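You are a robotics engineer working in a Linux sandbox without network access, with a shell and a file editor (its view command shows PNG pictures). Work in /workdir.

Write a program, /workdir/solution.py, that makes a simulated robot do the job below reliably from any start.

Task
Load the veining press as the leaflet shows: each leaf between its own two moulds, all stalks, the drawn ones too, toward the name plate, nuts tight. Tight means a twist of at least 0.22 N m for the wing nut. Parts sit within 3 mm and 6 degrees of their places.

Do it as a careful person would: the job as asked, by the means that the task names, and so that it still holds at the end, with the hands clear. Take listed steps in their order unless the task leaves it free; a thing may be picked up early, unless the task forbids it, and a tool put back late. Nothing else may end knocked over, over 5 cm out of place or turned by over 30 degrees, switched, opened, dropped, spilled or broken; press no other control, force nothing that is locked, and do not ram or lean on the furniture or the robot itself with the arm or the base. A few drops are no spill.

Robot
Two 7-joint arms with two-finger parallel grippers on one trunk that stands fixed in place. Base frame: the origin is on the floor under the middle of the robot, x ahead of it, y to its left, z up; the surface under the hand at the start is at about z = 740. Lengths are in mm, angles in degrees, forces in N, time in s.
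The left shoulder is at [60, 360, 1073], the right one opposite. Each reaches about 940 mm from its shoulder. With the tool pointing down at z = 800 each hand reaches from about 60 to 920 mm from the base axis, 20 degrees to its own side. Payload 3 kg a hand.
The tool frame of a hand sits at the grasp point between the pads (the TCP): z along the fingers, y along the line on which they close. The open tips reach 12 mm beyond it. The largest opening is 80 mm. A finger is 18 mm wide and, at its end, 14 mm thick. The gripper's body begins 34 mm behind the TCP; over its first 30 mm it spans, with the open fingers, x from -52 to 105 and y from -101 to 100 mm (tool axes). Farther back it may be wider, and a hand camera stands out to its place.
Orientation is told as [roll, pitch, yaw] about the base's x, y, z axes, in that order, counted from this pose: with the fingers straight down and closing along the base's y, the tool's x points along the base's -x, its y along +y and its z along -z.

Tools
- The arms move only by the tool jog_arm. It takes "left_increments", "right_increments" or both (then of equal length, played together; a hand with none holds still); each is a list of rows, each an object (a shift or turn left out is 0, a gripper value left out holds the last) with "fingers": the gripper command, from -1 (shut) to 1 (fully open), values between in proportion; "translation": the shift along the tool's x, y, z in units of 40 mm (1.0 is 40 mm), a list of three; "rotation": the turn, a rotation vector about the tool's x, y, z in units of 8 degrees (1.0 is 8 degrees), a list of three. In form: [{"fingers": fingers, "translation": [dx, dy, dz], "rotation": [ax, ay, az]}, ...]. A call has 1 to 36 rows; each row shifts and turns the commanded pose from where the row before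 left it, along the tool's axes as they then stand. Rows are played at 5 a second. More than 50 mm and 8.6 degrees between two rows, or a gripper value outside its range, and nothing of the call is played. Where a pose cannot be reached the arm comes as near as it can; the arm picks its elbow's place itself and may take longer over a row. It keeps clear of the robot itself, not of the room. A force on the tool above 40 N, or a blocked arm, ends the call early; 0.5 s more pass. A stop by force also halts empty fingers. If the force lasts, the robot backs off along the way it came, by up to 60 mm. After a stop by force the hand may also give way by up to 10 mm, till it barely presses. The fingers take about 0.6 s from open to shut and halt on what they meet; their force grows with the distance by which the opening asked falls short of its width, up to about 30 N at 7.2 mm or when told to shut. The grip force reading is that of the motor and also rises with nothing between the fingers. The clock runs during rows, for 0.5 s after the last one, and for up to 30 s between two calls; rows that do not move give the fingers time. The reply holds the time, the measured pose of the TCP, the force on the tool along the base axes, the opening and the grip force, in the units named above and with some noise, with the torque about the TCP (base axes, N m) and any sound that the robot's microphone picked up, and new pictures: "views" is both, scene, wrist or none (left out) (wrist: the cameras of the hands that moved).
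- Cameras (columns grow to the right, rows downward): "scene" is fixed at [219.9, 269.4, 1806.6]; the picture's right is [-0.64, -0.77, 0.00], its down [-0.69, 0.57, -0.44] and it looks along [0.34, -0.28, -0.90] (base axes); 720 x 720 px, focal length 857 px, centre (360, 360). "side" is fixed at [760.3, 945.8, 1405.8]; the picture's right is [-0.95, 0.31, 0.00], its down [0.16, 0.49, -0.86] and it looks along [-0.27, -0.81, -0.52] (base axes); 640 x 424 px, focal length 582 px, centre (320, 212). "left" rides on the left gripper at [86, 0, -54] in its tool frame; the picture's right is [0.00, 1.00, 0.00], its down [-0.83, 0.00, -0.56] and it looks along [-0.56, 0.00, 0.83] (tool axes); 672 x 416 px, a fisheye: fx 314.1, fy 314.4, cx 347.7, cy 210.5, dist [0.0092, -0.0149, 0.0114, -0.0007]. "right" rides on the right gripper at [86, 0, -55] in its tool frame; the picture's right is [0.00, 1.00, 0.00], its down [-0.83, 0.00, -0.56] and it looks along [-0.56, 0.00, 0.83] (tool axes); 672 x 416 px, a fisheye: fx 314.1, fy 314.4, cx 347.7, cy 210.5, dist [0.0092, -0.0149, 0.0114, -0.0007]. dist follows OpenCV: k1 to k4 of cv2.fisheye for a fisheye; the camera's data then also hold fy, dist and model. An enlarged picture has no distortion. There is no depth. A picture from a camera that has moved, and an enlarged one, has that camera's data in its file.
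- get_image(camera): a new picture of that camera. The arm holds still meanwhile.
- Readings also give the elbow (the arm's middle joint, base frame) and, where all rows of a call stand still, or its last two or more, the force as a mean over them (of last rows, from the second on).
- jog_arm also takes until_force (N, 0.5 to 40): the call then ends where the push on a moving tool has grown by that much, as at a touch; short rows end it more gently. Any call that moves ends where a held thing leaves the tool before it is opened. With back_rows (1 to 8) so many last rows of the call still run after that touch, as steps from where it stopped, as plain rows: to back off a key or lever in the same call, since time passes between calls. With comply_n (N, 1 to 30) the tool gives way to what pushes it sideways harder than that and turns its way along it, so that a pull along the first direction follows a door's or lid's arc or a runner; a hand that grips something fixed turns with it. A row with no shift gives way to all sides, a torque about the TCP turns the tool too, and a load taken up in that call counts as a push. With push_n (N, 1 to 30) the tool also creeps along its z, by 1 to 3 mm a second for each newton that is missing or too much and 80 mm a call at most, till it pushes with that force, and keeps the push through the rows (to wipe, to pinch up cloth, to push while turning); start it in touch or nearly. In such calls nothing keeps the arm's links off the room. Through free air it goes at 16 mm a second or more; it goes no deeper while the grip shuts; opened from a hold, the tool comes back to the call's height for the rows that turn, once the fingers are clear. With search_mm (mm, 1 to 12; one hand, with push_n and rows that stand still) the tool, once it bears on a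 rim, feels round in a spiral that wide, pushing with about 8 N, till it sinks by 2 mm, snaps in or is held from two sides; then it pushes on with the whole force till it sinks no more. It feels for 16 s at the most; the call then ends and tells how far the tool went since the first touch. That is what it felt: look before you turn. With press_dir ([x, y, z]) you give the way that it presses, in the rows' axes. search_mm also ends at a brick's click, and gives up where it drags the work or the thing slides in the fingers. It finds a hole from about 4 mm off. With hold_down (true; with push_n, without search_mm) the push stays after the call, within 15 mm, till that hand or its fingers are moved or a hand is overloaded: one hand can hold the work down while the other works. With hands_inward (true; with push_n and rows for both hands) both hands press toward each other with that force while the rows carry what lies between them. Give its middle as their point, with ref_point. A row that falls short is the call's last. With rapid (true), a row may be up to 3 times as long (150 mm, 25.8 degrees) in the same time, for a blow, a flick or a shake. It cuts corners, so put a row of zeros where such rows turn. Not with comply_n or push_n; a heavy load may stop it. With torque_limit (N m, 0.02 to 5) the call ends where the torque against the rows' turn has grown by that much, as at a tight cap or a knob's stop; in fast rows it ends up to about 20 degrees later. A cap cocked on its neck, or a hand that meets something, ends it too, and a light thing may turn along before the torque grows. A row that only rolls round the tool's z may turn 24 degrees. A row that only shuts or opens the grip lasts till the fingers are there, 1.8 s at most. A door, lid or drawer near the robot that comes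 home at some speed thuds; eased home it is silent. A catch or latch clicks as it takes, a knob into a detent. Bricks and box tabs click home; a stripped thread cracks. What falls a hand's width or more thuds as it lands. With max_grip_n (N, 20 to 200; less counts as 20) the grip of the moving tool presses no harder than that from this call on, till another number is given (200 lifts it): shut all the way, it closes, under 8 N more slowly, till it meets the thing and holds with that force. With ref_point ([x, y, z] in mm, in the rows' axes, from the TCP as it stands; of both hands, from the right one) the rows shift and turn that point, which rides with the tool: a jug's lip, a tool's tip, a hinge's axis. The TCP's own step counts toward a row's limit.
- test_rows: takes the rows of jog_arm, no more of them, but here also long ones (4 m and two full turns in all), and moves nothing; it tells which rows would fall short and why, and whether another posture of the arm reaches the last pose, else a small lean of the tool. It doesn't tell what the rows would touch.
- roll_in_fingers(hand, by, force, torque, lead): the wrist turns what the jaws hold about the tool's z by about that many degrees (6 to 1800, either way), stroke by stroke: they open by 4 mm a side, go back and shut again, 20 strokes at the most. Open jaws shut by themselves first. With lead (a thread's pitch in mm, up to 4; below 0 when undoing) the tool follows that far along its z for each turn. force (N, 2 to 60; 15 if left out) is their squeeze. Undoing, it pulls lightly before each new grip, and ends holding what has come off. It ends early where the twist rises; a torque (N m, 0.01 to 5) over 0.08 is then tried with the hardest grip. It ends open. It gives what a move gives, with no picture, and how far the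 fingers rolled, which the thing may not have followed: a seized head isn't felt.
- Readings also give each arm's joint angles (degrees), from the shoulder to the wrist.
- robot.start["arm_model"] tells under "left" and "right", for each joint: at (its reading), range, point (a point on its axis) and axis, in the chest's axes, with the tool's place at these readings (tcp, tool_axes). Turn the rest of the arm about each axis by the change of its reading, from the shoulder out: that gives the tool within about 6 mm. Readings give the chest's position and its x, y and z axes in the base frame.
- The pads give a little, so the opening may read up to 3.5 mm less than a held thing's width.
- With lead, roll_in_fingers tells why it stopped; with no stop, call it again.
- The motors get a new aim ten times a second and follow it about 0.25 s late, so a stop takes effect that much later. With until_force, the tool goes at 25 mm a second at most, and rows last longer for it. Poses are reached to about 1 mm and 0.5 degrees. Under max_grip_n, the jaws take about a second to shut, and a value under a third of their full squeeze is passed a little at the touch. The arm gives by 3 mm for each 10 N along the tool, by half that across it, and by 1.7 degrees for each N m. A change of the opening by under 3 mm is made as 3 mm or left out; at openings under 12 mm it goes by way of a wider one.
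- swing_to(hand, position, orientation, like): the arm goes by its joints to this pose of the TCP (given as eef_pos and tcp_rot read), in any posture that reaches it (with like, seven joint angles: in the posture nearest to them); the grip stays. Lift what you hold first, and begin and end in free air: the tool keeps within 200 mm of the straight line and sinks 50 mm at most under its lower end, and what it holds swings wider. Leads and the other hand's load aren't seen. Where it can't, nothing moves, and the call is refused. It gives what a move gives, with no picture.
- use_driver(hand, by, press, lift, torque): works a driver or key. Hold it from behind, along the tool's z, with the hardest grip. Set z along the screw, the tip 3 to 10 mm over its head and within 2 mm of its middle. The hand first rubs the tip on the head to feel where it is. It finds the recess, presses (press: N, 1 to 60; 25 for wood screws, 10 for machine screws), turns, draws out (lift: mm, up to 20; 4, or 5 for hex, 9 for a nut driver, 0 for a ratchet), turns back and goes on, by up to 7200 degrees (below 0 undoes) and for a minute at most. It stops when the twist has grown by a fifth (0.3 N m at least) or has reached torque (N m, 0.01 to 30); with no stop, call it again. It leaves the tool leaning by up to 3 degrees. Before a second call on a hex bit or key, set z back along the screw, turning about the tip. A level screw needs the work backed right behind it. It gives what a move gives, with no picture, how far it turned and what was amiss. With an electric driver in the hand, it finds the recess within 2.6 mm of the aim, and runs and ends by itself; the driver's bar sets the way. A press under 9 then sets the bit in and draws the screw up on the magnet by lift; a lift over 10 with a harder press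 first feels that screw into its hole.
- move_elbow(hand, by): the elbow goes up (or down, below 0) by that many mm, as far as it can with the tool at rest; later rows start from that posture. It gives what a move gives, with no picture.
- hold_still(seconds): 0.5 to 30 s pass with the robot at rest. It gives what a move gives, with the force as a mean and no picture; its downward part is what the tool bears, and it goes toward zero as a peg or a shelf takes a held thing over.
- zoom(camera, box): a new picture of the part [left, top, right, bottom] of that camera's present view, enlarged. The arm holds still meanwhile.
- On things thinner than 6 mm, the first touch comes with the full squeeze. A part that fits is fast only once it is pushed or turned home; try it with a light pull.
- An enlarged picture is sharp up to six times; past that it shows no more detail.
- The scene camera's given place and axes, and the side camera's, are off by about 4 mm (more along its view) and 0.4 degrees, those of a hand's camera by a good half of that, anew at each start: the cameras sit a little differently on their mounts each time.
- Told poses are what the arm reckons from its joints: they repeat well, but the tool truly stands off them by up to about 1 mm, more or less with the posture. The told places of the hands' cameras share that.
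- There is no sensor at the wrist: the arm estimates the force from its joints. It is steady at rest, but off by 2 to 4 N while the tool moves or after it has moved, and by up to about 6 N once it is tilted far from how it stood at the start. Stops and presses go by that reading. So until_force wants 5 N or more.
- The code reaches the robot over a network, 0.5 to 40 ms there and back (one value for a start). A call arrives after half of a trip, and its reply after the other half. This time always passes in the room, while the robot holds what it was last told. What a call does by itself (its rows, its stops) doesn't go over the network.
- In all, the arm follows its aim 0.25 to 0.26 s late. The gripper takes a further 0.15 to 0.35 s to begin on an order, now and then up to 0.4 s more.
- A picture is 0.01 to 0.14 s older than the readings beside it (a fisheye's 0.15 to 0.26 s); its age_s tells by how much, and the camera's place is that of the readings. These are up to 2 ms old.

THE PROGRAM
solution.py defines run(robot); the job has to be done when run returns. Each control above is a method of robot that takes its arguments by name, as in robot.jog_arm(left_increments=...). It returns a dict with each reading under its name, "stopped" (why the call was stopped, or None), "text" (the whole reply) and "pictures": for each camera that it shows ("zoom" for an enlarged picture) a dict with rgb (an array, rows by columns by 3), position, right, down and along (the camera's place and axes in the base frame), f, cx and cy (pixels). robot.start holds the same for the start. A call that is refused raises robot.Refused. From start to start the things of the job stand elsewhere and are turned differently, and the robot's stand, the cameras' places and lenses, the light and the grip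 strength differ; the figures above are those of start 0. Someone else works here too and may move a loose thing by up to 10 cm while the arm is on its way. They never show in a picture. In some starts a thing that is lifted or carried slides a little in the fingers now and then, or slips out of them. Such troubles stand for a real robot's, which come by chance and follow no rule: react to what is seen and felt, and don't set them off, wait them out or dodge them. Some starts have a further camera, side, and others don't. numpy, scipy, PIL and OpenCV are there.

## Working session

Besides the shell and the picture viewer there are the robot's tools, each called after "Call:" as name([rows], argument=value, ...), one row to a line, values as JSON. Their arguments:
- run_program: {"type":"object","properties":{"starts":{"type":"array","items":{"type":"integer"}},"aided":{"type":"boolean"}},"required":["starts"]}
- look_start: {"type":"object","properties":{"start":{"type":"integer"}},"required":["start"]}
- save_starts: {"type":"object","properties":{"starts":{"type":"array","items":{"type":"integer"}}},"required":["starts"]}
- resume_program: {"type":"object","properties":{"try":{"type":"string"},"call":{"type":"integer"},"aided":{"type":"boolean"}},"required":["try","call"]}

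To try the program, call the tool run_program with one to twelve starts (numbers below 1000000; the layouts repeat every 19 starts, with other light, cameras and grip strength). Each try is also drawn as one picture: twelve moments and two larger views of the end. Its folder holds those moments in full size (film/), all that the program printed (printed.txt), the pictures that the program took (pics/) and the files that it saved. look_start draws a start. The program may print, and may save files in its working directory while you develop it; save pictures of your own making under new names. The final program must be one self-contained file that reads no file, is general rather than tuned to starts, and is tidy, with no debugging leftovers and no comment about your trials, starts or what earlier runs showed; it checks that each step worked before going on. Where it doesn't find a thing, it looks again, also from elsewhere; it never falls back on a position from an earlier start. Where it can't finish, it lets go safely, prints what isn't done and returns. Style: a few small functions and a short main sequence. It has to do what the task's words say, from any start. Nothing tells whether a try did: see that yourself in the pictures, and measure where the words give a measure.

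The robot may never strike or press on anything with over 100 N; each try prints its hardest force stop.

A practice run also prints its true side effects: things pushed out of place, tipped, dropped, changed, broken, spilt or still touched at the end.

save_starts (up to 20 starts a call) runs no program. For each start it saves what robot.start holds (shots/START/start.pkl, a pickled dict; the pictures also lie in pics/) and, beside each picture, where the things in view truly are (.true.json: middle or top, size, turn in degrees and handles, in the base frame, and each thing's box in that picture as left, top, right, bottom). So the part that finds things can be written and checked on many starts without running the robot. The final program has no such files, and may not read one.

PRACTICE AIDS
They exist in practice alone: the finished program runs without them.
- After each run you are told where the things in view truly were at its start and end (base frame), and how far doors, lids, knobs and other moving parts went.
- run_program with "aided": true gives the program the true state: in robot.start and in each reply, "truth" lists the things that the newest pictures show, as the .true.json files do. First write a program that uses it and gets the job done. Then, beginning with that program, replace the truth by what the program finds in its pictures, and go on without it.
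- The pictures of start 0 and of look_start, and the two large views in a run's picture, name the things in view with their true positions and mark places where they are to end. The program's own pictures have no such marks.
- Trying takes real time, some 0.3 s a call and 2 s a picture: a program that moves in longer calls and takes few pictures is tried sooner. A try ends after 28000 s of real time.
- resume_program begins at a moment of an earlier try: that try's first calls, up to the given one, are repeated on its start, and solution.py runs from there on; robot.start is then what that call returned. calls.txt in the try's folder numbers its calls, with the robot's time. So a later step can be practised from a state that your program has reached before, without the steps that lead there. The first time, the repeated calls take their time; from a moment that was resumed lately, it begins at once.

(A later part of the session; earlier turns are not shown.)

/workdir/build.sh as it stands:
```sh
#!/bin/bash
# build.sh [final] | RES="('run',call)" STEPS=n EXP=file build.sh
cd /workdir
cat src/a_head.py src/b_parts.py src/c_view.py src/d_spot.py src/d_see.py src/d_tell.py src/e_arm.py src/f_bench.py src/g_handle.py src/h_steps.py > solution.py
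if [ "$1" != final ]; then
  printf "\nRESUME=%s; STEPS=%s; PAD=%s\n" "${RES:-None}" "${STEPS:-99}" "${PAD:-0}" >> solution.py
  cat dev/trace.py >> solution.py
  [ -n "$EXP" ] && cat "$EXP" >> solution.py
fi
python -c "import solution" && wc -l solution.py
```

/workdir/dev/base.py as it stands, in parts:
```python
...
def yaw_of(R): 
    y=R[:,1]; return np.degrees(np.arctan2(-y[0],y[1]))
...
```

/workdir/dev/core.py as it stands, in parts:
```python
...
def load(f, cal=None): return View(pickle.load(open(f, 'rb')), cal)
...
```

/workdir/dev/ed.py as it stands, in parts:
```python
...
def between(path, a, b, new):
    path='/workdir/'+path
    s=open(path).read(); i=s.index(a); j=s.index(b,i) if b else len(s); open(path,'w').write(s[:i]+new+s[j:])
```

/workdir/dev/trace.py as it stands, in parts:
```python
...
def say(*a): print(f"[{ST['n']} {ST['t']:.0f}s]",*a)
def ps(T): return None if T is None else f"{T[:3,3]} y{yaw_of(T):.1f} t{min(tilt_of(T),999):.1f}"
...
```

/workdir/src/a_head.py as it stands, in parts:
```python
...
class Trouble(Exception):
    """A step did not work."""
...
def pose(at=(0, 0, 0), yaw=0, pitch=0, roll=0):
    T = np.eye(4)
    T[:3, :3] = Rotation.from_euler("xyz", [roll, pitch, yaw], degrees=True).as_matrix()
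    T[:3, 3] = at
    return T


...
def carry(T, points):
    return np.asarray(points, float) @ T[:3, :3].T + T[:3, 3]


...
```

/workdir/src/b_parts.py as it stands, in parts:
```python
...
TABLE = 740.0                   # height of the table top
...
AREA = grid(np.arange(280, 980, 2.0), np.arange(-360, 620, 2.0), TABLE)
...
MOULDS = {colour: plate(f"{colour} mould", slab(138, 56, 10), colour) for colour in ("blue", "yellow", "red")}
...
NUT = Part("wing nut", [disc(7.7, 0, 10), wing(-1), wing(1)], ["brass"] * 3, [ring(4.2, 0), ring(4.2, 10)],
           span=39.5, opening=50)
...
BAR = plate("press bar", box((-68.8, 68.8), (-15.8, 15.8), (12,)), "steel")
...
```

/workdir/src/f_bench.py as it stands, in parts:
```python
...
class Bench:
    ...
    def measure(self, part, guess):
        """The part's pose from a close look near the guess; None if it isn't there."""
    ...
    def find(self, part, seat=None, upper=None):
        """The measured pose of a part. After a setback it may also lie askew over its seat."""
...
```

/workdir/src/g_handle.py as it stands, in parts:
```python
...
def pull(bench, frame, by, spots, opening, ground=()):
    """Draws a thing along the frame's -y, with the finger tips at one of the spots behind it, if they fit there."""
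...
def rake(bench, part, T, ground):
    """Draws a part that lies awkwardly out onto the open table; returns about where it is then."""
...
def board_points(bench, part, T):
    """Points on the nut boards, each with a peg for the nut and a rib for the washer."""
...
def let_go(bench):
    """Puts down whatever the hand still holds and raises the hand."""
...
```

```bash
cd /workdir && cat src/h_steps.py
```

```text
# ---------------------------------------------------------------- the steps

def hollow(bench, views):
    """A leaf's place in the top mould as these pictures show it; the mould has some play on the studs."""
    guess = bench.press @ pose((0, 0, bench.stack - 10))
    T, share = fit(views, bench.topmost, guess, (2, 2, 1, 0.1, 0.1, 2), (2.5, 1.5, 0.8))
    if share < 0.5:
        raise Trouble(f"the {bench.topmost.name} cannot be measured")
    return raised(T, 8)


def seated(bench, part, seat):
    """Whether a look shows the part's edges on that seat, and what lies under it hidden."""
    arm, goal, views, is_leaf = bench.arm, bench.press @ seat, [], part in LEAVES.values()
    model, spins, enough, too_high = top_face(part), (0,), 0.6, 4
    if part is WASHER:                    # steel on steel: only the near side of its rim shows
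        model, spins, enough = Part(part.name, part.solids, part.colours), (-60, 60), 0.27
    elif is_leaf:
        model, spins, too_high = part, (-50, 50), 1.6
    arm.grip(80)
    for spin in spins:
        arm.face(goal, spin, 120)
        views.append(arm.look_at(bench.topmost if is_leaf else part, goal, 20 if is_leaf else 12))
    if part is not WASHER and shows(views, goal, bench.topmost.colours[0]) > 0.25:
        return False
    goal = hollow(bench, views) if is_leaf else goal
    T, share = best_fit(fit(views, model, raised(goal, z), (2, 2, 1, 1, 1, 3), (2.5, 1.5, 0.8)) for z in (0, 2))
    miss = step_between(goal, T)
    return share > enough and miss[2] < too_high and (abs(miss) < (3, 3, 4, 4, 4, 4)).all()


def stack_plate(bench, part, upper=False):
    """Puts a mould or the bar over the studs."""
    seat = pose((0, 0, bench.stack))
    if not (bench.setbacks and seated(bench, part, seat)):
        seats = [seat, seat @ pose(yaw=180)] if part is BAR else [seat]
        slide_on(bench, line_up(bench, fetch(bench, part, bench.find(part, seat, upper), seats, 16)), 4)
        release(bench.arm)
        if not seated(bench, part, seat):
            raise Trouble(f"the {part.name} is not seated")
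    bench.topmost, bench.stack = part, bench.stack + part.top


def lay_leaf(bench, part):
    """Lays a leaf in the hollow of the top mould."""
    seat = pose((0, 0, bench.stack - 2))
    if not (bench.setbacks and seated(bench, part, seat)):
        fetch(bench, part, bench.find(part, seat), [raised(seat, 1)], 16)
        arm = bench.arm
        arm.travel(raised(line_up(bench, seat), 9))
        place = hollow(bench, [arm.look_at(bench.topmost, bench.press @ seat)]) @ inv(arm.hold)
        arm.go(raised(place, 6))
        arm.lower(raised(place, 0.7), 6, 2)
        release(arm)
        if not seated(bench, part, seat):
            raise Trouble(f"the {part.name} does not lie in its hollow")
    bench.topmost = part


def put_washer(bench, stud):
    """Puts a washer over a stud, as far down as the fingers allow."""
    seat = pose((stud, 0, bench.stack))
    if not (bench.setbacks and seated(bench, WASHER, seat)):
        seats = [pose((stud, 0, STUD_TOP - 3.3), yaw) for yaw in range(0, 360, 30)]
        place = line_up(bench, fetch(bench, WASHER, bench.find(WASHER), seats, 28))
        lowest = min(carry(place, np.vstack(fingers(WASHER.span)))[:, 2].min(), (place @ bench.arm.hold)[2, 3])
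        slide_on(bench, raised(place, (bench.press @ seat)[2, 3] + 0.5 - lowest), 1.5)
        release(bench.arm)
        if not seated(bench, WASHER, seat):
            raise Trouble("the washer is not on its stud")


def screwed(nut, angle):
    """The nut's pose after turning down by that angle."""
    return raised(nut @ pose(yaw=-angle), -PITCH * angle / 360)


def start_nut(bench, stud):
    """Sets a nut on a stud and gives it a first long turn, pressing lightly; returns its pose."""
    seats = [pose((stud, 0, STUD_TOP - 2.5), yaw) for yaw in range(0, 360, 90)]
    seat = fetch(bench, NUT, bench.find(NUT, pose((stud, 0, NUT_SEAT))), seats, 4)
    arm = bench.arm
    seat = seat @ pose(yaw=135 - arm.wound(bench.press @ seat @ inv(arm.hold)))
    slide_on(bench, line_up(bench, seat), 1.8)
    turn = step_between(inv(arm.hold), pose(yaw=-8) @ inv(arm.hold))
    arm.press_down([as_row(turn)] * 34, 5)
    turned = arm.pose
    arm.go(raised(turned, 5), 2)
    if arm.force[2] > -4 and arm.pose[2, 3] > turned[2, 3] + 1:
        raise Trouble("the nut has not taken the thread")
    release(arm)
    return screwed(bench.press @ seat, 272)


def nut_on(bench, stud):
    """The pose of the nut that stands on this stud, or None."""
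    top = bench.press @ pose((stud, 0, NUT_SEAT))
    T = bench.measure(NUT, top)
    return None if T is None or apart(T, top) > 12 or tilt_of(T) > 8 else pose(T[:3, 3], yaw_of(T))


def grip_wings(arm, nut):
    """Grips a nut on its stud by the flats of its wings, with the finger tips on its hub; returns its pose."""
    hold = min((nut @ pose((0, 0, 22), yaw) @ DOWN for yaw in (0, 180)), key=lambda T: abs(arm.wound(T) - 60))
    arm.go(raised(hold, 15))
    above = arm.lower(raised(hold, -4), 6, 2)
    arm.grip(0)
    if not (0 < above < 8 and 2 < arm.width < 5):
        raise Trouble("the fingers miss the wings of the nut")
    return raised(nut, above - 4)


def run_down(arm, nut):
    """Turns the nut until its wings pry the fingers apart, which takes over 0.4 N m."""
    arm.grip(12)
    for _ in range(16):
        nut = grip_wings(arm, nut)
        stroke, pried = arm.wound(arm.aim) + 90, arm.width + 1.8
        count = 1 if nut[2, 3] > TABLE + NUT_SEAT + 2 else int(stroke / 14) + 1
        for _ in range(count):
            if arm.width < pried:
                arm.roll(stroke / count)
        nut, tight = screwed(nut, stroke), arm.width >= pried
        arm.grip(arm.width + 9)
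        arm.go(raised(arm.aim, 15))
        if tight:
            return arm.rise()
        arm.roll(-180)
    raise Trouble("the nut does not get tight")


def fasten_nut(bench, stud):
    """Screws a nut onto the stud, unless one is there, and tightens it."""
    nut = nut_on(bench, stud) if stud in bench.nuts else None
    if nut is None:
        bench.nuts.discard(stud)
        nut = start_nut(bench, stud)
    elif nut[2, 3] > TABLE + NUT_SEAT + 1.7 and not bench.setbacks:
        raise Trouble("the nut is not down on its washer")
    bench.nuts.add(stud)
    run_down(bench.arm, nut)


def insist(bench, step, *details):
    """Does a step; after a setback it frees the hand, looks everything over again and starts the step anew."""
    bench.bumps = []
    for bench.setbacks in range(9):
        try:
            if bench.setbacks:
                bench.survey()
            return step(bench, *details)
        except Trouble as trouble:
            print(f"Setback: {trouble}")
            let_go(bench)
    raise Trouble("too many setbacks")


def run(robot):
    steps = [("measuring the press", get_ready)]
    for colour, mould in MOULDS.items():
        steps += [(f"lower {mould.name}", stack_plate, mould), (LEAVES[colour].name, lay_leaf, LEAVES[colour]),
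                  (f"upper {mould.name}", stack_plate, mould, True)]
    steps += [(BAR.name, stack_plate, BAR), ("looking for the small parts", Bench.survey)]
    steps += [(WASHER.name, put_washer, stud) for stud in STUDS]
    steps += [(name, fasten_nut, stud) for name in (NUT.name, "last check of a nut") for stud in STUDS]
    bench = Bench(robot)
    try:
        bench.use(bench.arms[0])
        while steps:
            insist(bench, *steps[0][1:])
            steps.pop(0)
        bench.arm.park()
    except (Trouble, robot.Refused) as trouble:
        print(f"Stopped: {trouble}. Not done: {', '.join(step[0] for step in steps)}")
```

```bash
cd /workdir && cat src/c_view.py src/d_spot.py src/d_see.py src/d_tell.py; cat dev/x_drop.py; cat /tmp/x.py | head -5; cat dev/ev.sh dev/lg.sh
```

```text
# ---------------------------------------------------------------- pictures

def camera_pose(picture):
    T = np.eye(4)
    T[:3] = np.transpose([picture[k] for k in ("right", "down", "along", "position")])
    return T


class View:
    """An enlarged picture of a hand camera."""

    def __init__(self, arm, picture):
        self.arm, self.told = arm, camera_pose(picture)
        self.focal, self.centre = picture["f"], np.array([picture["cx"], picture["cy"]]) - 0.5
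        r, g, b = np.moveaxis(np.log(picture["rgb"].astype(np.float32) + 12), -1, 0)
        self.image = cv2.GaussianBlur(np.dstack([r - g, g - b, (r + g + b) / 5]), (0, 0), 1)
        self.in_the_way = [carry(arm.pose, finger) for finger in fingers(arm.width)]

    @property
    def camera(self):
        return self.told @ self.arm.mount_error

    def project(self, points):
        v = carry(inv(self.camera), points)
        return self.centre + self.focal * v[..., :2] / np.maximum(v[..., 2:], 1)

    def sample(self, pixels):
        """Redness, yellowness and brightness at these pixels; NaN outside the picture."""
        return cv2.remap(self.image, pixels.astype(np.float32), None, cv2.INTER_LINEAR, borderValue=[np.nan] * 3)

    def colour(self, points):
        return self.sample(self.project(points)) - self.arm.table_colour


# ---------------------------------------------------------------- finding by colour

def likeness(views, points, colour):
    """How much the pictures show that colour at these points, from 0 to 1; the sharpest counts most."""
    *tint, spread = TINTS[colour]
    total, weight = 0, 1e-9
    for view in views:
        seen = view.colour(points)[..., :2]
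        saturation = np.clip(seen @ tint / (norm(tint) ** 2 + 1e-9), 0.72, 1.15)
        off = norm(seen - saturation[..., None] * tint, axis=2)
        sharpness = np.isfinite(off) * (view.focal / norm(points - view.camera[:3, 3], axis=2)) ** 4
        total = total + sharpness * np.nan_to_num(np.clip(1.3 * (1 - off / spread), 0, 1))
        weight = weight + sharpness
    return total / weight


def shows(views, T, colour):
    """How much the patch around a pose has that colour."""
    return likeness(views, carry(T, grid(np.linspace(-4, 4, 9), np.linspace(-8, 8, 9), 0)), colour).mean()


def template(corners):
    """A filter for the mean inside these corners less the mean around them."""
    half = int(abs(corners).max()) + 5
    inside = np.zeros((2 * half + 1,) * 2, np.uint8)
    cv2.fillConvexPoly(inside, np.int32(16 * (corners[hull_of(corners)] + half)), 1, shift=4)
    around = cv2.dilate(inside, cv2.getStructuringElement(cv2.MORPH_ELLIPSE, (7, 7))) - inside
    return inside / inside.sum() - around / around.sum()


def spot(views, part, area, level, allowed=True):
    """The poses at which the area shows the part's shape and colours best, with their scores."""
    cell, yaws = area[0, 1, 0] - area[0, 0, 0], np.arange(0, 360 if "stalk" in part.colours else 180, 5)
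    scores = np.zeros((len(yaws), *area.shape[:2]), np.float32)
    for solid, colour in zip(part.solids, part.colours):
        seen = likeness(views, area * [1, 1, 0] + [0, 0, level + solid[:, 2].max()], colour).astype(np.float32)
        for score, yaw in zip(scores, yaws):
            shape = template(carry(pose(yaw=yaw), solid)[:, :2] / cell) / len(part.colours)
            score += cv2.filter2D(seen, -1, shape, borderType=cv2.BORDER_CONSTANT)
    best, found = scores.max(0) * allowed, []
    for _ in range(8):
        peak = np.unravel_index(best.argmax(), best.shape)
        found.append((best[peak], pose((*area[peak][:2], level), yaws[scores[:, peak[0], peak[1]].argmax()])))
        size = np.maximum(np.ptp(part.corners, axis=0)[:2], 40)
        best[(abs(carry(inv(found[-1][1]), area)[..., :2]) < 0.9 * size).all(2)] = -1
    return found


def leaflet_foot(views):
    """The middle of the leaflet's lower edge: the nearest long step from table to paper."""
    paper = cv2.blur(likeness(views, AREA, "steel"), (5, 211), borderType=cv2.BORDER_CONSTANT)
    step = np.roll(paper, -2, 1) - np.roll(paper, 3, 1)
    step[:, :3] = step[:, -2:] = 0
    step[:, (step.max(0) > 0.65 * step.max()).argmax() + 6:] = 0
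    if step.max() < 0.25:
        raise Trouble("the leaflet was not found")
    return AREA[np.unravel_index(step.argmax(), step.shape)]

# ---------------------------------------------------------------- measuring by edges

def hull_of(pixels):
    return cv2.convexHull(pixels.astype(np.float32), returnPoints=False)[:, 0]


def covered(pixels, corners, margin):
    """Which pixels lie in the convex hull of the corners, grown by the margin."""
    a = corners[hull_of(corners)]
    side = np.roll(a, -1, 0) - a
    outward = side[:, ::-1] * [1, -1] / (norm(side, axis=1, keepdims=True) + 1e-9)
    return (pixels @ outward.T - (a * outward).sum(1)).max(1) < margin


def outline(view, part, T):
    """Points on the part's visible edges and the edges' directions, in the part's frame."""
    seen = [view.project(carry(T, solid)) for solid in part.solids]
    hiding = [view.project(solid) for solid in view.in_the_way]
    loops = [(solid[hull_of(s)], [o for o in seen if o is not s]) for solid, s in zip(part.solids, seen)]
    spacing = np.ptp(part.corners, axis=0).max() / 60
    eye = carry(inv(T), view.camera[:3, 3])[2]
    found = []
    for loop, others in loops + [(rim, []) for rim in part.rims if (eye > rim[0, 2]) == (rim[0, 2] > 0)]:
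        sides = zip(loop, np.roll(loop, -1, 0) - loop)
        edge = np.array([[*(a + side * (k + 0.5) / count), *(side / norm(side))] for a, side in sides
                         for count in [int(norm(side) / spacing) + 1] for k in range(count)])
        pixels = view.project(carry(T, edge[:, :3]))
        keep = covered(pixels, box((0, view.image.shape[1]), (0, view.image.shape[0]), (0,))[:, :2], -6)
        for corners in others + hiding:
            keep &= ~covered(pixels, corners, 4)
        found.append(edge[keep])
    return np.hsplit(np.vstack(found), 2)


def match_edges(view, part, T, reach):
    """For each point of the outline the strongest edge within reach: where, across what, how strong."""
    points, along = outline(view, part, T)
    if len(points) < 12:
        raise Trouble(f"the {part.name} is out of view")
    pixels = view.project(carry(T, points))
    tangent = view.project(carry(T, points + 0.1 * along)) - pixels
    across = tangent[:, ::-1] * [1, -1] / (norm(tangent, axis=1, keepdims=True) + 1e-9)
    scale = view.focal / carry(inv(view.camera) @ T, points)[:, 2:]
    offsets = np.linspace(-reach, reach, 41)
    probes = pixels[:, None] + (across * scale)[:, None] * offsets[:, None]
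    contrast = np.nan_to_num(norm(view.sample(probes + across[:, None]) - view.sample(probes - across[:, None]), axis=2))
    weighed = (np.minimum(contrast, 0.15) + 0.3 * contrast) * np.exp(-0.5 * (offsets / reach) ** 2)
    best, row = weighed.argmax(1), np.arange(len(points))
    near = abs(offsets - offsets[best, None]) * scale < 3
    weight = (contrast * near) ** 4 + 1e-12 * near
    shift = (weight * offsets).sum(1) / weight.sum(1)
    return points, pixels + across * scale * shift[:, None], across / scale, contrast[row, best]


def misses(view, T, matches):
    points, pixels, across, _ = matches
    return ((view.project(carry(T, points)) - pixels) * across).sum(1)


def adjust(residuals, x, slack, tolerance):
    """Least squares that heeds outliers little and expects x to stay within the slack."""
    for _ in range(4):
        r = residuals(x)
        slopes = np.transpose([(residuals(x + 1e-3 * e) - r) / 1e-3 for e in np.eye(len(x))])
        weighed = slopes.T * 20 / (len(r) + 20) / (tolerance ** 2 + r ** 2)
        x = x - np.linalg.solve(weighed @ slopes + np.diag(1 / np.square(slack)), weighed @ r + x / np.square(slack))
    return x


def best_fit(fits):
    return max(fits, key=lambda found: found[1])


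def fit(views, part, guess, slack, reaches=(5, 3, 1.5, 0.8)):
    """Moves the model onto the pictures' edges; returns its pose and the share of its outline that fits."""
    x = np.zeros(6)
    for reach in reaches:
        found = [match_edges(view, part, guess @ nudge(x), reach) for view in views]
        strong = np.concatenate([m[3] for m in found]) > EDGE

        def residuals(x):
            return np.concatenate([misses(view, guess @ nudge(x), m) for view, m in zip(views, found)])[strong]

        x = adjust(residuals, x, slack, 0.3 * reach)
    return guess @ nudge(x), np.sum(abs(residuals(x)) < 0.45) / len(strong)


# ---------------------------------------------------------------- telling things apart

def line_darkness(view, T, starts, ends):
    """How much darker than their surroundings these lines on a mould's top are."""
    starts, ends = np.array(starts, float), np.array(ends, float)
    across = (ends - starts)[:, ::-1] * [1, -1] / norm(ends - starts, axis=1, keepdims=True)
    flat = np.linspace(starts, ends, 9)[:, None] + np.linspace(-2.5, 2.5, 15)[:, None, None] * across
    points = carry(T, np.insert(flat, 2, 10, axis=3)).reshape(9, -1, 3)
    profile = view.colour(points)[..., 2].mean(0).reshape(15, -1)
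    return np.mean(np.minimum(profile[:3].max(0), profile[-3:].max(0)) - profile[3:-3].min(0))


def stalk_darkness(view, T):
    return line_darkness(view, T, [(0, -23.5)], [(0, -27)])


def is_upper(view, T):
    """Only the upper moulds have the stalk drawn."""
    return stalk_darkness(view, T) > 0.16


def read_mould(view, T):
    """The mould's pose with its stalk toward -y; None if the drawing doesn't tell."""
    roots = np.repeat([(0, y) for y in (-15.7, -8.6, -1.7, 5.2)], 2, axis=0)
    tips = [np.tile([(-spread, 8), (spread, 8)], (4, 1)) for spread in range(5, 19)]
    ways = [T, T @ pose(yaw=180)]
    if any(is_upper(view, way) for way in ways):
        marks = [stalk_darkness(view, way) for way in ways]
    else:
        marks = [max(line_darkness(view, way, roots + 0.3 * t, roots + 0.85 * t) for t in tips) for way in ways]
    return ways[np.argmax(marks)] if abs(marks[0] - marks[1]) > 0.04 else None


def face_up(view, T):
    """Whether a leaf shows the face on which its midrib runs through."""
    profile = view.colour(carry(T, grid(np.linspace(-2.5, 2.5, 21), np.arange(-8, 5), 0.4))).mean(0)
    return norm(profile[6:-6] - profile[np.r_[:5, -5:0]].mean(0), axis=1).max() > 0.03


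def flat_pose(views, part, guesses, reach):
    """The pose of a part that lies about flat within reach of a guess, and the share of its outline that fits."""
    area = guesses[0][:3, 3] + grid(*[np.arange(-reach, reach)] * 2, 0)
    guesses = [spot(views, part, area, guess[2, 3])[0][1] for guess in guesses]
    for slack in ((6, 6, 1, 0.5, 0.5, 6), (6, 6, 6, 12, 12, 6)):
        T, share = best_fit(fit(views, part, guess, slack) for guess in guesses)
        if share > 0.8:
            break
    if part.colours[0] not in ("steel", "wood") and shows(views, T @ pose((0, 0, part.top)), part.colours[0]) < 0.3:
        return None, 0
    if part in LEAVES.values() and not face_up(views[0], T):
        return T @ pose(pitch=180), share
    return read_mould(views[0], T) if part in MOULDS.values() else T, share


def name_plate_seen(views, base):
    """How much the middle of the base's -y side differs from its ends; a middling value if it wasn't seen."""
    facing = [view for view in views if carry(inv(base), view.camera[:3, 3])[1] < -80]
    middle, ends = (carry(base, grid(np.r_[xs, -xs], (-45,), 0) + [[(0, 0, z)] for z in (5, 7, 11, 13)])
                    for xs in (np.arange(2, 45, 3), np.arange(60, 80, 2)))
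    contrasts = [norm(np.median(view.colour(middle), (0, 1)) - np.median(view.colour(ends), (0, 1))) for view in facing]
    contrasts = [contrast for contrast in contrasts if contrast >= 0]
    return np.median(contrasts) if contrasts else 0.09


def surroundings(view, part, T):
    """Points on whatever lies around a part on the table, taken to be nearly as high as the cork block."""
    points = grid(*[np.arange(-99, 100, 3) + middle for middle in T[:2, 3]], TABLE + 13)
    taken = (likeness([view], points, "table") < 0.2) & np.isfinite(view.colour(points)[..., 0])
    points = points[taken]
    for solid in [carry(T, part.corners), *view.in_the_way]:
        points = points[~covered(view.project(points), view.project(solid), 9)]
    return points


def mismatch(view, bodies, brass):
    """For each of many sets of points, how far it lies in the picture from these brass points, and they from it."""
    bodies, brass = view.project(bodies), view.project(brass)
    gaps = cdist(bodies.reshape(-1, 2), brass[::len(brass) // 40]).reshape(*bodies.shape[:2], -1)
    return KDTree(brass).query(bodies)[0].mean(1) + gaps.min(1).mean(1)


def nut_pose(views, near):
    """The pose of a nut that may lie any way up, and the share of its outline that fits."""
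    space = near + 1.5 * box(range(-24, 25), range(-24, 25), range(-12, 17)).reshape(49, -1, 3)
    tinted = np.array([likeness([view], space, "brass") > 0.2 for view in views])
    glaring = np.array([view.colour(space)[..., 2] > 0.2 for view in views])
    brass = space[(tinted | glaring).all(0) & (tinted.sum(0) > 1)]
    if len(brass) < 100:
        return None, 0
    body = np.vstack([0.8 * piece[::len(piece) // 14] + 0.2 * piece.mean(0) for piece in NUT.solids]) - (0, 0, 10)
    random = np.random.default_rng(0)
    turns, places = Rotation.random(2000, random_state=0), np.tile(brass.mean(0), (2000, 1))
    for count, spread in ((100, 1), (100, 1), (50, 0.6), (50, 0.6), (25, 0.3), (12, 0)):
        bodies = places[:, None] + body @ turns.as_matrix().transpose(0, 2, 1)
        costs = sum(mismatch(view, bodies, brass) for view in views).reshape(-1, 10)
        best = 10 * np.arange(len(costs)) + costs.argmin(1)
        kept = np.repeat(best[np.argsort(costs.min(1))[:count]], 10)
        noise = spread * random.normal(0, 1, (len(kept), 6)) * (np.arange(len(kept)) % 10 > 0)[:, None]
        turns, places = Rotation.from_rotvec(0.15 * noise[:, :3]) * turns[kept], places[kept] + 1.5 * noise[:, 3:]
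    middles = [nudge(x) for x in np.c_[places, turns.as_rotvec(degrees=True)][::10]]
    for _ in range(2):
        T, share = best_fit(fit(views, NUT, middle @ pose((0, 0, -10)), (9, 9, 9, 40, 40, 40), (3, 2, 1.2, 0.8))
                            for middle in middles)
        middles = [T @ pose((0, 0, 10), roll=roll) for roll in range(-45, 46, 15)]
    return T, share
RND=np.random.default_rng(int(time.time()))
DROPS=int(os.environ.get('DROPS',1))
_fetch=fetch
def fetch(bench,part,*a):
    r=_fetch(bench,part,*a)
    key=('drop',ST['step'])
    if ST.get(key,0)<NDROP(ST['step']):
        ST[key]=ST.get(key,0)+1
        arm=bench.arm; goal=at_height(bench.press@r@inv(arm.hold),CARRY)
        rows=arm.rows(arm.aim,goal,arm.joints[6],40,8)
        k=int(RND.random()**1.5*len(rows)*0.85)
        rows=rows[:k+4]; rows[k]['fingers']=(part.span+10)/40-1
        arm.jog(rows+[{}]*2); arm.aim=arm.pose
        say('DROPPED',part.name,'at',arm.pose[:3,3])
        raise Trouble('dropped')
    return r
NDROP=lambda step:1
RND=np.random.default_rng(int(time.time()))
DROPS=int(os.environ.get('DROPS',1))
_fetch=fetch
def fetch(bench,part,*a):
#!/bin/bash
for r in /workdir/runs/$1*; do echo "## $r"; cut -c1-140 $r/printed.txt | grep -E "=====|Setback|Stopped|Error|Traceback|pull |DROPPED|FACE|short|left the tool|search|plan .*t(15|28|33|114|56|62|68|74|180)\.0 w[-0-9]* lean" | grep -v "Setback: dropped" | sed 's/stopped in row.*hand)//' | awk '/=====/{s=$0;next}{if(s){print s;s=""};print}' | head -${2:-30}; done
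#!/bin/bash
for r in /workdir/runs/$1*; do echo "## $r"; grep -v "  fit \|^\.\.\.\|grip_wings\|nut_pose\|nut board\|measure_boards" $r/printed.txt | head -${2:-44} | cut -c1-165; done
```

```bash
cd /workdir && ./build.sh final && cat dev/trace.py && ls; ls runs 2>/dev/null | tail -5
```

```text
1296 solution.py


#TRACE
import pickle, time, traceback, os, functools, sys
np.set_printoptions(precision=1, suppress=True, linewidth=200)
LOG=[]; STATES=[]; ST=dict(t=0,n=0,truth={},bench=None,dump=[],step=0)
_vinit=View.__init__
def _init(self,arm,pic):
    _vinit(self,arm,pic); p=dict(pic); p['rgb']=cv2.imencode('.jpg',pic['rgb'],[1,92])[1]; self.n=len(LOG)
    self.rec=dict(pic=p,side=arm.side,pose=arm.pose,width=arm.width,mount=arm.mount_error,table=arm.table_colour.copy(),fits=[],arm=None,call=ST['n']); LOG.append(self.rec)
View.__init__=_init
BUF=[]
def say(*a): print(f"[{ST['n']} {ST['t']:.0f}s]",*a)
def ps(T): return None if T is None else f"{T[:3,3]} y{yaw_of(T):.1f} t{min(tilt_of(T),999):.1f}"
_fit=fit
def fit(views,part,guess,slack,reaches=(5,3,1.5,.8)):
    T,q=_fit(views,part,guess,slack,reaches)
    for v in views: v.rec['fits'].append((part.name,T,q,guess,(part.solids,part.rims,v.in_the_way))); v.rec['mount']=v.arm.mount_error
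    if not ST.get('quiet'): say('  fit',part.name,'v%d'%views[0].n,'q%.2f'%q,ps(T),'d',step_between(guess,T))
    return T,q
def wrapf(name,show,quiet=False,owner=None):
    f=getattr(owner,name) if owner else globals()[name]
    @functools.wraps(f)
    def g(*a,**k):
        if quiet: ST['quiet']=True
        try: r=f(*a,**k)
        finally:
            if quiet: ST['quiet']=False
        s=show(r,*a,**k)
        if s: say(name,s)
        return r
    setattr(owner,name,g) if owner else globals().__setitem__(name,g)
wrapf('calibrate',lambda r,b,arm:f"{arm.side} {len(r)} {np.round(step_between(np.eye(4),arm.mount_error),2).tolist()} {ps(b.press)}",True)
wrapf('get_ready',lambda r,b:f"press {ps(b.press)} foot {b.foot}")
wrapf('measure_boards',lambda r,b:str([ps(T) for T in b.boards]),True,Bench)
wrapf('measure',lambda r,b,p,g:f'{p.name} v{b.closeup.n} {ps(r)} q{max([f[2] for f in b.closeup.rec["fits"]] or [0]):.2f} shows {ST.get("shows",0):.2f}',True,Bench)
wrapf('surroundings',lambda r,*a:str(len(r))+' points')
wrapf('name_plate_seen',lambda r,*a:f"{r:.2f}")
wrapf('nut_pose',lambda r,v,n:f"v{v[0].n} q{r[1]:.2f} {ps(r[0])}",True)
wrapf('plan',lambda r,b,g,T,goals,*a:f"{len(g)} grips: "+(f"{r[0].side} grip {ps(r[1]@DOWN)} w{r[0].wrist(r[1]):.0f} goal {ps(r[2])} w{r[0].wrist(r[2]@inv(T)@r[1]):.0f} lean {tilt_of(r[2]@inv(T)@r[1]@DOWN):.0f}" if r else 'none'))
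wrapf('take',lambda r,b,p,*a:f"{p.name} w {b.arm.width}")
wrapf('pull',lambda r,b,T,by,*a:f"{r} {ps(T)} by {by:.0f}")
wrapf('shows',lambda r,v,T,c:ST.update(shows=r))
wrapf('face_up',lambda r,*a:None if r else 'FACE DOWN')
wrapf('lower',lambda r,arm,goal,*a,**k:f"touch {r:.1f} at {arm.pose[:3,3]} aim {goal[:3,3]}" if r and a!=(6,2) else None,owner=Arm)
wrapf('candidates',lambda r,b,p:f"{p.name} {[T[:2,3].astype(int).tolist() for T in r]}",owner=Bench)
wrapf('press_down',lambda r,arm,*a,**k:f'{k} to {arm.pose[:3,3]} w{arm.width} F{arm.force} '+(str(ST['last']['stopped'])[:120] if k else ''),owner=Arm)
wrapf('grip_wings',lambda r,arm,n:f'z {r[2,3]:.1f} ({n[2,3]:.1f}) w{arm.width} {ST["dump"][-1:]}'+str(ST['dump'].clear() or ''))
wrapf('roll',lambda r,arm,a:ST['dump'].append(f"{arm.width}/{ST['last'][arm.side+'_ft_torque'][2]:.1f}") if a>0 else None,owner=Arm)
wrapf('park',lambda r,arm:f'{arm.side} twisted {arm.joints}' if abs(arm.joints[2])>60 else None,owner=Arm)
wrapf('jog',lambda r,arm,*a,**k:r[:150] if r and 'as much as was asked' not in r and 'it sank and' not in r else None,owner=Arm)
wrapf('run_down',lambda r,arm,n:f"from {ps(n)} strokes {ST['dump'][-4:]}"+str(ST['dump'].clear() or ''))
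_go=Arm.go
def go(self,goal,step=40,**k):
    r=_go(self,goal,step,**k)
    m=step_between(goal,self.pose)
    if not r and step not in (2,10) and (norm(m[:3])>3.5 or norm(m[3:])>2): say('  short',self.side,m,ps(goal@DOWN),'F',self.force)
    return r
Arm.go=go
def plain(x,b):
    if isinstance(x,Part): return ('PART',x.name)
    if isinstance(x,Arm): return ('ARM',b.arms.index(x))
    if isinstance(x,View): return ('VIEW',b.arms.index(x.arm),x.rec['pic'],x.in_the_way)
    if isinstance(x,(list,tuple)): return type(x)(plain(y,b) for y in x)
    return x
def unplain(x,b):
    if isinstance(x,tuple) and x and isinstance(x[0],str):
        if x[0]=='PART': return {p.name:p for p in [BASE,BAR,CORK,BOARD,WASHER,NUT,*MOULDS.values(),*LEAVES.values()]}[x[1]]
        if x[0]=='ARM': return b.arms[x[1]]
        if x[0]=='VIEW':
            v=View(b.arms[x[1]],{**x[2],'rgb':cv2.imdecode(x[2]['rgb'],1)}); v.in_the_way=x[3]; return v
    if isinstance(x,(list,tuple)): return type(x)(unplain(y,b) for y in x)
    return x
def checkpoint(b):
    import copy
    arms=[{k:copy.deepcopy(plain(v,b)) for k,v in vars(a).items() if k!='robot'} for a in b.arms]
    for a in arms: a['lens']['rgb']=np.zeros(a['lens']['rgb'].shape[:2]+(0,))
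    STATES.append(dict(n=ST['n'],step=ST['step'],arms=arms,bench={k:(copy.copy(v) if isinstance(v,(set,dict)) else plain(v,b)) for k,v in vars(b).items() if k!='arms'}))
_binit=Bench.__init__
def binit(b,robot):
    global RESUME
    if not RESUME: return _binit(b,robot)
    if isinstance(RESUME,list):
        def when(r):
            return [float(l.split()[1]) for l in open(f'/workdir/runs/{r[0]}/calls.txt') if l.split()[:1]==[str(r[1])]][0]
        RESUME=min(RESUME,key=lambda r:abs(when(r)-robot.start['time']))
    S=[s for s in pickle.load(open([p for p in (f'/workdir/runs/{RESUME[0]}/{n}.pkl' for n in ('states','views')) if os.path.exists(p)][0],'rb'))['states'] if s['n']<=RESUME[1]][-1]
    b.arms=[Arm.__new__(Arm) for _ in range(2)]
    for a,d in zip(b.arms,S['arms']): vars(a).update({k:unplain(v,b) for k,v in d.items()}); a.robot=robot; a.joints=robot.start[a.side+'_joint angles']
    vars(b).update({k:unplain(v,b) for k,v in S['bench'].items()})
    if 'bare' in vars(b): b.room=2*cv2.distanceTransform(np.pad(b.bare,1).astype(np.uint8),cv2.DIST_L2,5)[1:-1,1:-1]; b.boards=[]; del b.bare
    b.bumps=[]; ST['n']=RESUME[1]; ST['skip']=S['step']; b.use=lambda arm:None
    if S['n']!=RESUME[1]:
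        for a in b.arms: a.read(robot.start); a.aim=a.pose
Bench.__init__=binit
_insist=insist
def insist(bench,step,*d):
    vars(bench).pop('use',None)
    if ST['step']>=ST.get('skip',0):
        ST['n0']=ST['n']
        if ST['step']>=ST.get('skip',0)+STEPS: raise SystemExit
        say('=====',ST['step'],step.__name__,*[getattr(x,'name',x) for x in d]); ST['bench']=bench; checkpoint(bench)
        if 'experiment' in globals(): experiment(bench); raise SystemExit
        _insist(bench,step,*d)
    ST['step']+=1
class Proxy:
    def __init__(s,r): s.r=r
    def __getattr__(s,n):
        f=getattr(s.r,n)
        if n in('start','Refused'): return f
        def g(**k):
            if RESUME and ST['n']-ST.get('n0',ST['n'])>450: print('TOO LONG'); raise SystemExit
            d=f(**k); ST['n']+=1; ST['t']=d.get('time',ST['t']); ST['last']=d
            if 'sound' in d['text'] or 'heard' in d['text']: say('SOUND',[l[:100] for l in d['text'].split('\n') if 'sound' in l or 'heard' in l])
            return d
        return g
_run=run
def run(robot):
    t0=time.time()
    try: _run(Proxy(robot))
    except SystemExit: pass
    except Exception: traceback.print_exc(file=sys.stdout)
    pickle.dump(dict(views=LOG[:420]),open('views.pkl','wb')); pickle.dump(dict(states=STATES),open('states.pkl','wb'))
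    print(('.'*100+'\n')*PAD+'END real %.0f s'%(time.time()-t0))
build.sh
dev
pics
runs
shots
solution.py
src
start0
t1.py
t2.py
047_start104
048_start112
049_start107
050_start95
051_start99
```

```bash
cd /workdir/dev && cat ed.py && grep "=====" ../runs/047_start104/printed.txt | head -20 && grep "=====" ../runs/051_start99/printed.txt | head; grep -n "DROPPED\|Setback\|Stopped" ../runs/050_start95/printed.txt ../runs/051_start99/printed.txt | cut -c1-170; ../dev/ev.sh 048 40
```

```text
def sub(path, old, new):
    path='/workdir/'+path
    s=open(path).read(); assert s.count(old)==1,(path,old,s.count(old)); open(path,'w').write(s.replace(old,new))
def between(path, a, b, new):
    path='/workdir/'+path
    s=open(path).read(); i=s.index(a); j=s.index(b,i) if b else len(s); open(path,'w').write(s[:i]+new+s[j:])
[120 0s] ===== 2 lay_leaf rose leaf
[2 4s] ===== 0 get_ready
[83 111s] ===== 1 stack_plate blue mould
../runs/050_start95/printed.txt:14:Setback: the fingers are blocked
../runs/050_start95/printed.txt:24:Setback: the fingers are blocked
../runs/050_start95/printed.txt:34:Setback: the fingers are blocked
../runs/050_start95/printed.txt:52:[263 332s] DROPPED blue mould at [576.2 122.4 885.5]
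../runs/050_start95/printed.txt:53:Setback: dropped
../runs/050_start95/printed.txt:77:[357 470s] DROPPED rose leaf at [639.1 -40.6 884.7]
../runs/050_start95/printed.txt:78:Setback: dropped
../runs/050_start95/printed.txt:106:[455 614s] DROPPED blue mould at [ 650.1 -131.8  884.6]
../runs/050_start95/printed.txt:107:Setback: dropped
../runs/050_start95/printed.txt:118:Setback: the fingers are blocked
../runs/050_start95/printed.txt:124:Setback: the drawing on a mould cannot be read
../runs/050_start95/printed.txt:130:Setback: the drawing on a mould cannot be read
../runs/050_start95/printed.txt:136:Setback: the drawing on a mould cannot be read
../runs/050_start95/printed.txt:147:Setback: the fingers are blocked
../runs/050_start95/printed.txt:164:Setback: the fingers are blocked
../runs/050_start95/printed.txt:170:Setback: the drawing on a mould cannot be read
../runs/050_start95/printed.txt:181:Setback: the fingers are blocked
../runs/050_start95/printed.txt:182:Stopped: too many setbacks. Not done: upper blue mould, lower yellow mould, round leaf, upper yellow mould, lower red mould, willow le
../runs/051_start99/printed.txt:14:[99 133s] DROPPED blue mould at [466.9 256.8 885.1]
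../runs/051_start99/printed.txt:15:Setback: dropped
../runs/051_start99/printed.txt:29:Setback: the fingers are blocked
../runs/051_start99/printed.txt:58:Setback: the blue mould is out of reach
../runs/051_start99/printed.txt:75:Setback: the blue mould is out of reach
../runs/051_start99/printed.txt:92:Setback: the blue mould is out of reach
../runs/051_start99/printed.txt:109:Setback: the blue mould is out of reach
../runs/051_start99/printed.txt:126:Setback: the blue mould is out of reach
../runs/051_start99/printed.txt:143:Setback: the blue mould is out of reach
../runs/051_start99/printed.txt:160:Setback: the blue mould is out of reach
../runs/051_start99/printed.txt:161:Stopped: too many setbacks. Not done: lower blue mould, rose leaf, upper blue mould, lower yellow mould, round leaf, upper yellow moul
## /workdir/runs/048_start112
[1238 0s] ===== 15 fasten_nut 52.0
[1240 1819s]   short left [ 0.7 -1.6 18.8  0.5  0.2 -0.1] [664.  -24.2 885. ] y-87.4 t3.3 F [ 0.  -0.3  0.7]
Setback: no wing nut was found
```

```bash
cd /workdir/dev && python - <<'E'
from ed import *
between('src/g_handle.py','def rake(','def board_points(','''def rake(bench, part, T, ground):
    """Draws a part that lies awkwardly out onto the open table, a plate by its top; returns about where it is then."""
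    ways, room = [], np.minimum(bench.room, 12) * (AREA[..., 0] > 360)
    for yaw in range(0, 360, 30):
        turned = pose((*T[:2, 3], TABLE), yaw_of(T) + yaw)
        corners = carry(inv(turned) @ T, part.corners)
        low, high = corners.min(0), corners.max(0)
        x, y, _ = np.moveaxis(carry(inv(turned), AREA) - low, -1, 0)
        ahead = (-15 < x) & (x < high[0] - low[0] + 15) & (-65 < y) & (y < -10)
        frame = turned @ pose(((low[0] + high[0]) / 2, high[1], 0))
        aside = inv(frame) @ bench.press
        merit = room[ahead].sum() / (high[0] - low[0] + 30) * (8 + frame[0, 1] + aside[1, 3] / norm(aside[:2, 3]))
        ways.append((merit, frame))
    for _, frame in sorted(ways, key=lambda way: -way[0])[:7]:
        spots = [(x, 4, z) for z in (1.2, 9.3) for x in (0, -4, 4, -8, 8)]
        if part.span > 30 and part is not NUT:
            spots = [carry(inv(frame) @ T, (0, 0, part.top - 2))]
        if pull(bench, frame, 60, spots, 3, ground):
            return pose(-57 * frame[:3, 1]) @ T
    raise Trouble(f"the {part.name} is out of reach")


''')
E
cat > /tmp/x2.py <<'E'
def experiment(bench):
    for part in (MOULDS['blue'], MOULDS['red'], BAR):
        T=bench.find(part,None,False)
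        say('before',ps(T))
        try:
            g=rake(bench,part,T,[])
            say('guess',ps(g),'F',bench.arm.force)
            say('after',ps(bench.measure(part,g)))
        except Trouble as t: say(t); let_go(bench)
E
cd /workdir && RES="('051_start99',83)" PAD=25 EXP=/tmp/x2.py ./build.sh
```

```text
1436 solution.py
```

Call:
resume_program(try="051_start99", call=83)

```text
start 99: the program ran to its end; ended at 178 s after 40 calls; force stops 0; side effects: none; picture: runs/052_start99/film.png
truly, at the start (base frame, mm): veining press base middle [481.0, 254.0, 789.0], turned -15.0 degrees; blue lower mould middle [579.0, 461.0, 745.0], turned -64.0 degrees; wired rose leaf middle [634.0, 129.0, 755.0], turned -102.0 degrees; blue upper mould middle [690.0, -24.0, 745.0], turned -98.0 degrees; yellow lower mould middle [696.0, 483.0, 745.0], turned -84.0 degrees; wired round leaf middle [665.0, 274.0, 755.0], turned -102.0 degrees; yellow upper mould middle [456.0, 53.0, 745.0], turned -124.0 degrees; red lower mould middle [428.0, 466.0, 745.0], turned -74.0 degrees; wired willow leaf middle [650.0, 202.0, 755.0], turned -102.0 degrees; red upper mould middle [584.0, -16.0, 745.0], turned -110.0 degrees; press bar middle [760.0, 246.0, 746.0], turned -92.0 degrees; washer middle [766.0, 466.0, 757.0], turned -90.0 degrees; washer middle [766.0, 66.0, 757.0], turned -90.0 degrees; wing nut middle [766.0, 405.0, 759.0], turned -90.0 degrees; wing nut middle [766.0, 5.0, 759.0], turned -90.0 degrees; nut board middle [766.0, 430.0, 748.0], turned -90.0 degrees
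truly, at the end (base frame, mm): veining press base middle [481.0, 254.0, 789.0], turned -15.0 degrees; blue lower mould middle [579.0, 512.0, 745.0], turned -63.0 degrees; wired rose leaf middle [634.0, 129.0, 755.0], turned -102.0 degrees; blue upper mould middle [690.0, -24.0, 745.0], turned -98.0 degrees; yellow lower mould middle [696.0, 483.0, 745.0], turned -84.0 degrees; wired round leaf middle [665.0, 274.0, 755.0], turned -102.0 degrees; yellow upper mould middle [456.0, 53.0, 745.0], turned -124.0 degrees; red lower mould middle [443.0, 525.0, 745.0], turned -74.0 degrees; wired willow leaf middle [650.0, 202.0, 755.0], turned -102.0 degrees; red upper mould middle [584.0, -16.0, 745.0], turned -110.0 degrees; press bar middle [760.0, 246.0, 746.0], turned -92.0 degrees; washer middle [766.0, 466.0, 757.0], turned -90.0 degrees; washer middle [766.0, 66.0, 757.0], turned -90.0 degrees; wing nut middle [766.0, 405.0, 759.0], turned -90.0 degrees; wing nut middle [766.0, 5.0, 759.0], turned -90.0 degrees; leaflet middle [895.0, 230.0, 873.0], turned -90.0 degrees
.............................................................
....................................................................................................
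....................................................................................................
....................................................................................................
....................................................................................................
....................................................................................................
....................................................................................................
....................................................................................................
....................................................................................................
....................................................................................................
....................................................................................................
....................................................................................................
....................................................................................................
....................................................................................................
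....................................................................................................
....................................................................................................
....................................................................................................
....................................................................................................
....................................................................................................
....................................................................................................
....................................................................................................
....................................................................................................
....................................................................................................
....................................................................................................
....................................................................................................
END real 41 s
```

```bash
cd /workdir && dev/lg.sh 052
```

```text
## /workdir/runs/052_start99
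[83 0s] ===== 1 stack_plate blue mould
[83 0s] candidates blue mould [[578, 460], [690, -22]]
[87 116s] measure blue mould v4 [578.8 460.7 741.2] y-64.3 t0.1 q1.00 shows 1.00
[87 116s] before [578.8 460.7 741.2] y-64.3 t0.1
[88 116s] plan 12 grips: left grip [578.4 456.3 763.5] y-94.3 t20.0 w-105 goal [578.  450.1 740. ] y-184.3 t0.0 w-111 lean 20
[96 133s] pull True [573.3 387.3 740. ] y-184.3 t0.0 by 60
[96 133s] guess [583.  517.5 741.2] y-64.3 t0.1 F [-0.6  0.9  0.8]
[100 141s] measure blue mould v5 [579.4 511.6 741.2] y-63.0 t0.1 q1.00 shows 1.00
[100 141s] after [579.4 511.6 741.2] y-63.0 t0.1
[100 141s] candidates red mould [[428, 464], [584, -16]]
[104 145s] measure red mould v6 [427.7 465.4 741.3] y-74.1 t0.0 q1.00 shows 1.00
[104 145s] before [427.7 465.4 741.3] y-74.1 t0.0
[105 145s] plan 12 grips: left grip [426.7 461.2 763.7] y-104.1 t20.0 w-120 goal [425.2 455.2 740. ] y-194.1 t0.0 w-127 lean 20
[113 163s] pull True [409.8 394.1 740. ] y-194.1 t0.0 by 60
[113 163s] guess [441.6 520.7 741.3] y-74.1 t0.0 F [-1.2  1.3  0.6]
[117 170s] measure red mould v7 [442.8 524.8 741.1] y-74.1 t0.0 q1.00 shows 1.00
[117 170s] after [442.8 524.8 741.1] y-74.1 t0.0
[117 170s] candidates press bar [[760, 246]]
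[121 176s] measure press bar v8 [759.2 246.  741.1] y87.8 t0.4 q1.00 shows 1.00
[121 176s] before [759.2 246.  741.1] y87.8 t0.4
[121 176s] plan 0 grips: none
[121 176s] pull False [761.7 314.8 740. ] y-2.2 t0.0 by 60
[121 176s] plan 0 grips: none
[121 176s] pull False [790.6 186.3 740. ] y-152.2 t0.0 by 60
[121 176s] plan 0 grips: none
[121 176s] pull False [756.5 177.3 740. ] y-182.2 t0.0 by 60
[121 176s] plan 0 grips: none
[121 176s] pull False [727.6 305.7 740. ] y27.8 t0.0 by 60
[121 176s] plan 0 grips: none
[121 176s] pull False [743.3 246.6 740. ] y87.8 t0.0 by 60
[121 176s] plan 0 grips: none
[121 176s] pull False [718.4 271.6 740. ] y57.8 t0.0 by 60
[121 176s] plan 0 grips: none
[121 176s] pull False [795.  303.1 740. ] y-32.2 t0.0 by 60
[121 176s] the press bar is out of reach
END real 41 s
```

```bash
cd /workdir && for r in runs/03[5-9]* runs/04*; do echo "$r: $(grep '=====' $r/printed.txt | sed -n '1p;$p' | tr '\n' ' ') $(grep -c Setback $r/printed.txt) $(ls $r | tr '\n' ' ')"; done; grep "=====" runs/0*_start106/printed.txt runs/0*_start109/printed.txt | grep -E "= (10|11|12|14) "
```

```text
runs/035_start2: [454 0s] ===== 11 survey [957 1305s] ===== 15 fasten_nut 52.0  9 calls.txt film.png printed.txt solution.py views.pkl 
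runs/036_start3: [620 0s] ===== 13 put_washer 52.0 [1122 1510s] ===== 17 fasten_nut 52.0  0 calls.txt film.png printed.txt solution.py views.pkl 
runs/037_start2: [535 0s] ===== 13 put_washer 52.0 [773 1044s] ===== 15 fasten_nut 52.0  6 calls.txt film.png printed.txt solution.py views.pkl 
runs/038_start2: [773 0s] ===== 15 fasten_nut 52.0 [773 0s] ===== 15 fasten_nut 52.0  0 calls.txt film.png printed.txt solution.py views.pkl 
runs/039_start102: [2 3s] ===== 0 get_ready [1059 1452s] ===== 17 fasten_nut 52.0  1 calls.txt film.png printed.txt solution.py views.pkl 
runs/039_start96: [2 4s] ===== 0 get_ready [830 1187s] ===== 15 fasten_nut 52.0  7 calls.txt film.png printed.txt solution.py 
runs/040_start103: [2 3s] ===== 0 get_ready [1010 1461s] ===== 17 fasten_nut 52.0  0 calls.txt film film.png pics printed.txt solution.py states.pkl views.pkl 
runs/040_start105: [2 4s] ===== 0 get_ready [530 711s] ===== 8 lay_leaf willow leaf  10 calls.txt film film.png pics printed.txt solution.py states.pkl views.pkl 
runs/041_start105: [2 4s] ===== 0 get_ready [997 1394s] ===== 17 fasten_nut 52.0  1 calls.txt film film.png pics printed.txt solution.py states.pkl views.pkl 
runs/041_start109: [2 3s] ===== 0 get_ready [1057 1514s] ===== 17 fasten_nut 52.0  2 calls.txt film film.png pics printed.txt solution.py states.pkl views.pkl 
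runs/041_start110: [2 3s] ===== 0 get_ready [791 1122s] ===== 15 fasten_nut 52.0  6 calls.txt film film.png pics printed.txt solution.py states.pkl views.pkl 
runs/042_start110: [791 0s] ===== 15 fasten_nut 52.0 [791 0s] ===== 15 fasten_nut 52.0  0 calls.txt film film.png pics printed.txt solution.py states.pkl views.pkl 
runs/043_start104: [2 3s] ===== 0 get_ready [1146 1648s] ===== 17 fasten_nut 52.0  2 calls.txt film film.png pics printed.txt solution.py states.pkl views.pkl 
runs/043_start106: [2 4s] ===== 0 get_ready [991 1418s] ===== 17 fasten_nut 52.0  1 calls.txt film film.png pics printed.txt solution.py states.pkl views.pkl 
runs/043_start107: [2 4s] ===== 0 get_ready [444 636s] ===== 10 stack_plate press bar  7 calls.txt film film.png pics printed.txt solution.py states.pkl views.pkl 
runs/043_start112: [2 3s] ===== 0 get_ready [1238 1809s] ===== 15 fasten_nut 52.0  13 calls.txt film film.png pics printed.txt solution.py states.pkl views.pkl 
runs/044_start107: [234 0s] ===== 5 lay_leaf round leaf [234 0s] ===== 5 lay_leaf round leaf  0 calls.txt film film.png pics printed.txt solution.py states.pkl views.pkl 
runs/045_start112: [277 0s] ===== 5 lay_leaf round leaf [277 0s] ===== 5 lay_leaf round leaf  1 calls.txt film film.png pics printed.txt solution.py states.pkl views.pkl 
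runs/046_start104: [120 0s] ===== 2 lay_leaf rose leaf [120 0s] ===== 2 lay_leaf rose leaf  9 calls.txt film film.png pics printed.txt solution.py states.pkl views.pkl 
runs/047_start104: [120 0s] ===== 2 lay_leaf rose leaf [120 0s] ===== 2 lay_leaf rose leaf  0 calls.txt film film.png pics printed.txt solution.py states.pkl views.pkl 
runs/048_start112: [1238 0s] ===== 15 fasten_nut 52.0 [1238 0s] ===== 15 fasten_nut 52.0  1 calls.txt film film.png pics printed.txt solution.py states.pkl views.pkl 
runs/049_start107: [444 0s] ===== 10 stack_plate press bar [444 0s] ===== 10 stack_plate press bar  0 calls.txt film film.png pics printed.txt solution.py states.pkl views.pkl 
runs/043_start106/printed.txt:[420 600s] ===== 10 stack_plate press bar
runs/043_start106/printed.txt:[506 724s] ===== 11 survey
runs/043_start106/printed.txt:[540 772s] ===== 12 put_washer -52.0
runs/043_start106/printed.txt:[637 906s] ===== 14 fasten_nut -52.0
runs/041_start109/printed.txt:[494 691s] ===== 10 stack_plate press bar
runs/041_start109/printed.txt:[580 817s] ===== 11 survey
runs/041_start109/printed.txt:[612 863s] ===== 12 put_washer -52.0
runs/041_start109/printed.txt:[708 994s] ===== 14 fasten_nut -52.0
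```

```bash
cd /workdir && python - <<'E'
import pickle
S=pickle.load(open('runs/043_start106/states.pkl','rb'))['states']
s=[s for s in S if s['n']==540][0]; print(s['bench'].keys(), s['arms'][0].keys())
E
RES="('043_start106',540)" STEPS=4 PAD=25 EXP=/tmp/x.py ./build.sh
```

```text
dict_keys(['arm', 'views', 'surveys', 'emptied', 'press', 'foot', 'room', 'boards', 'topmost', 'stack', 'nuts', 'setbacks']) dict_keys(['side', 'sign', 'shoulder', 'pose', 'force', 'width', 'joints', 'aim', 'lens', 'mount', 'mount_error', 'table_colour', 'part', 'hold'])
1444 solution.py
```

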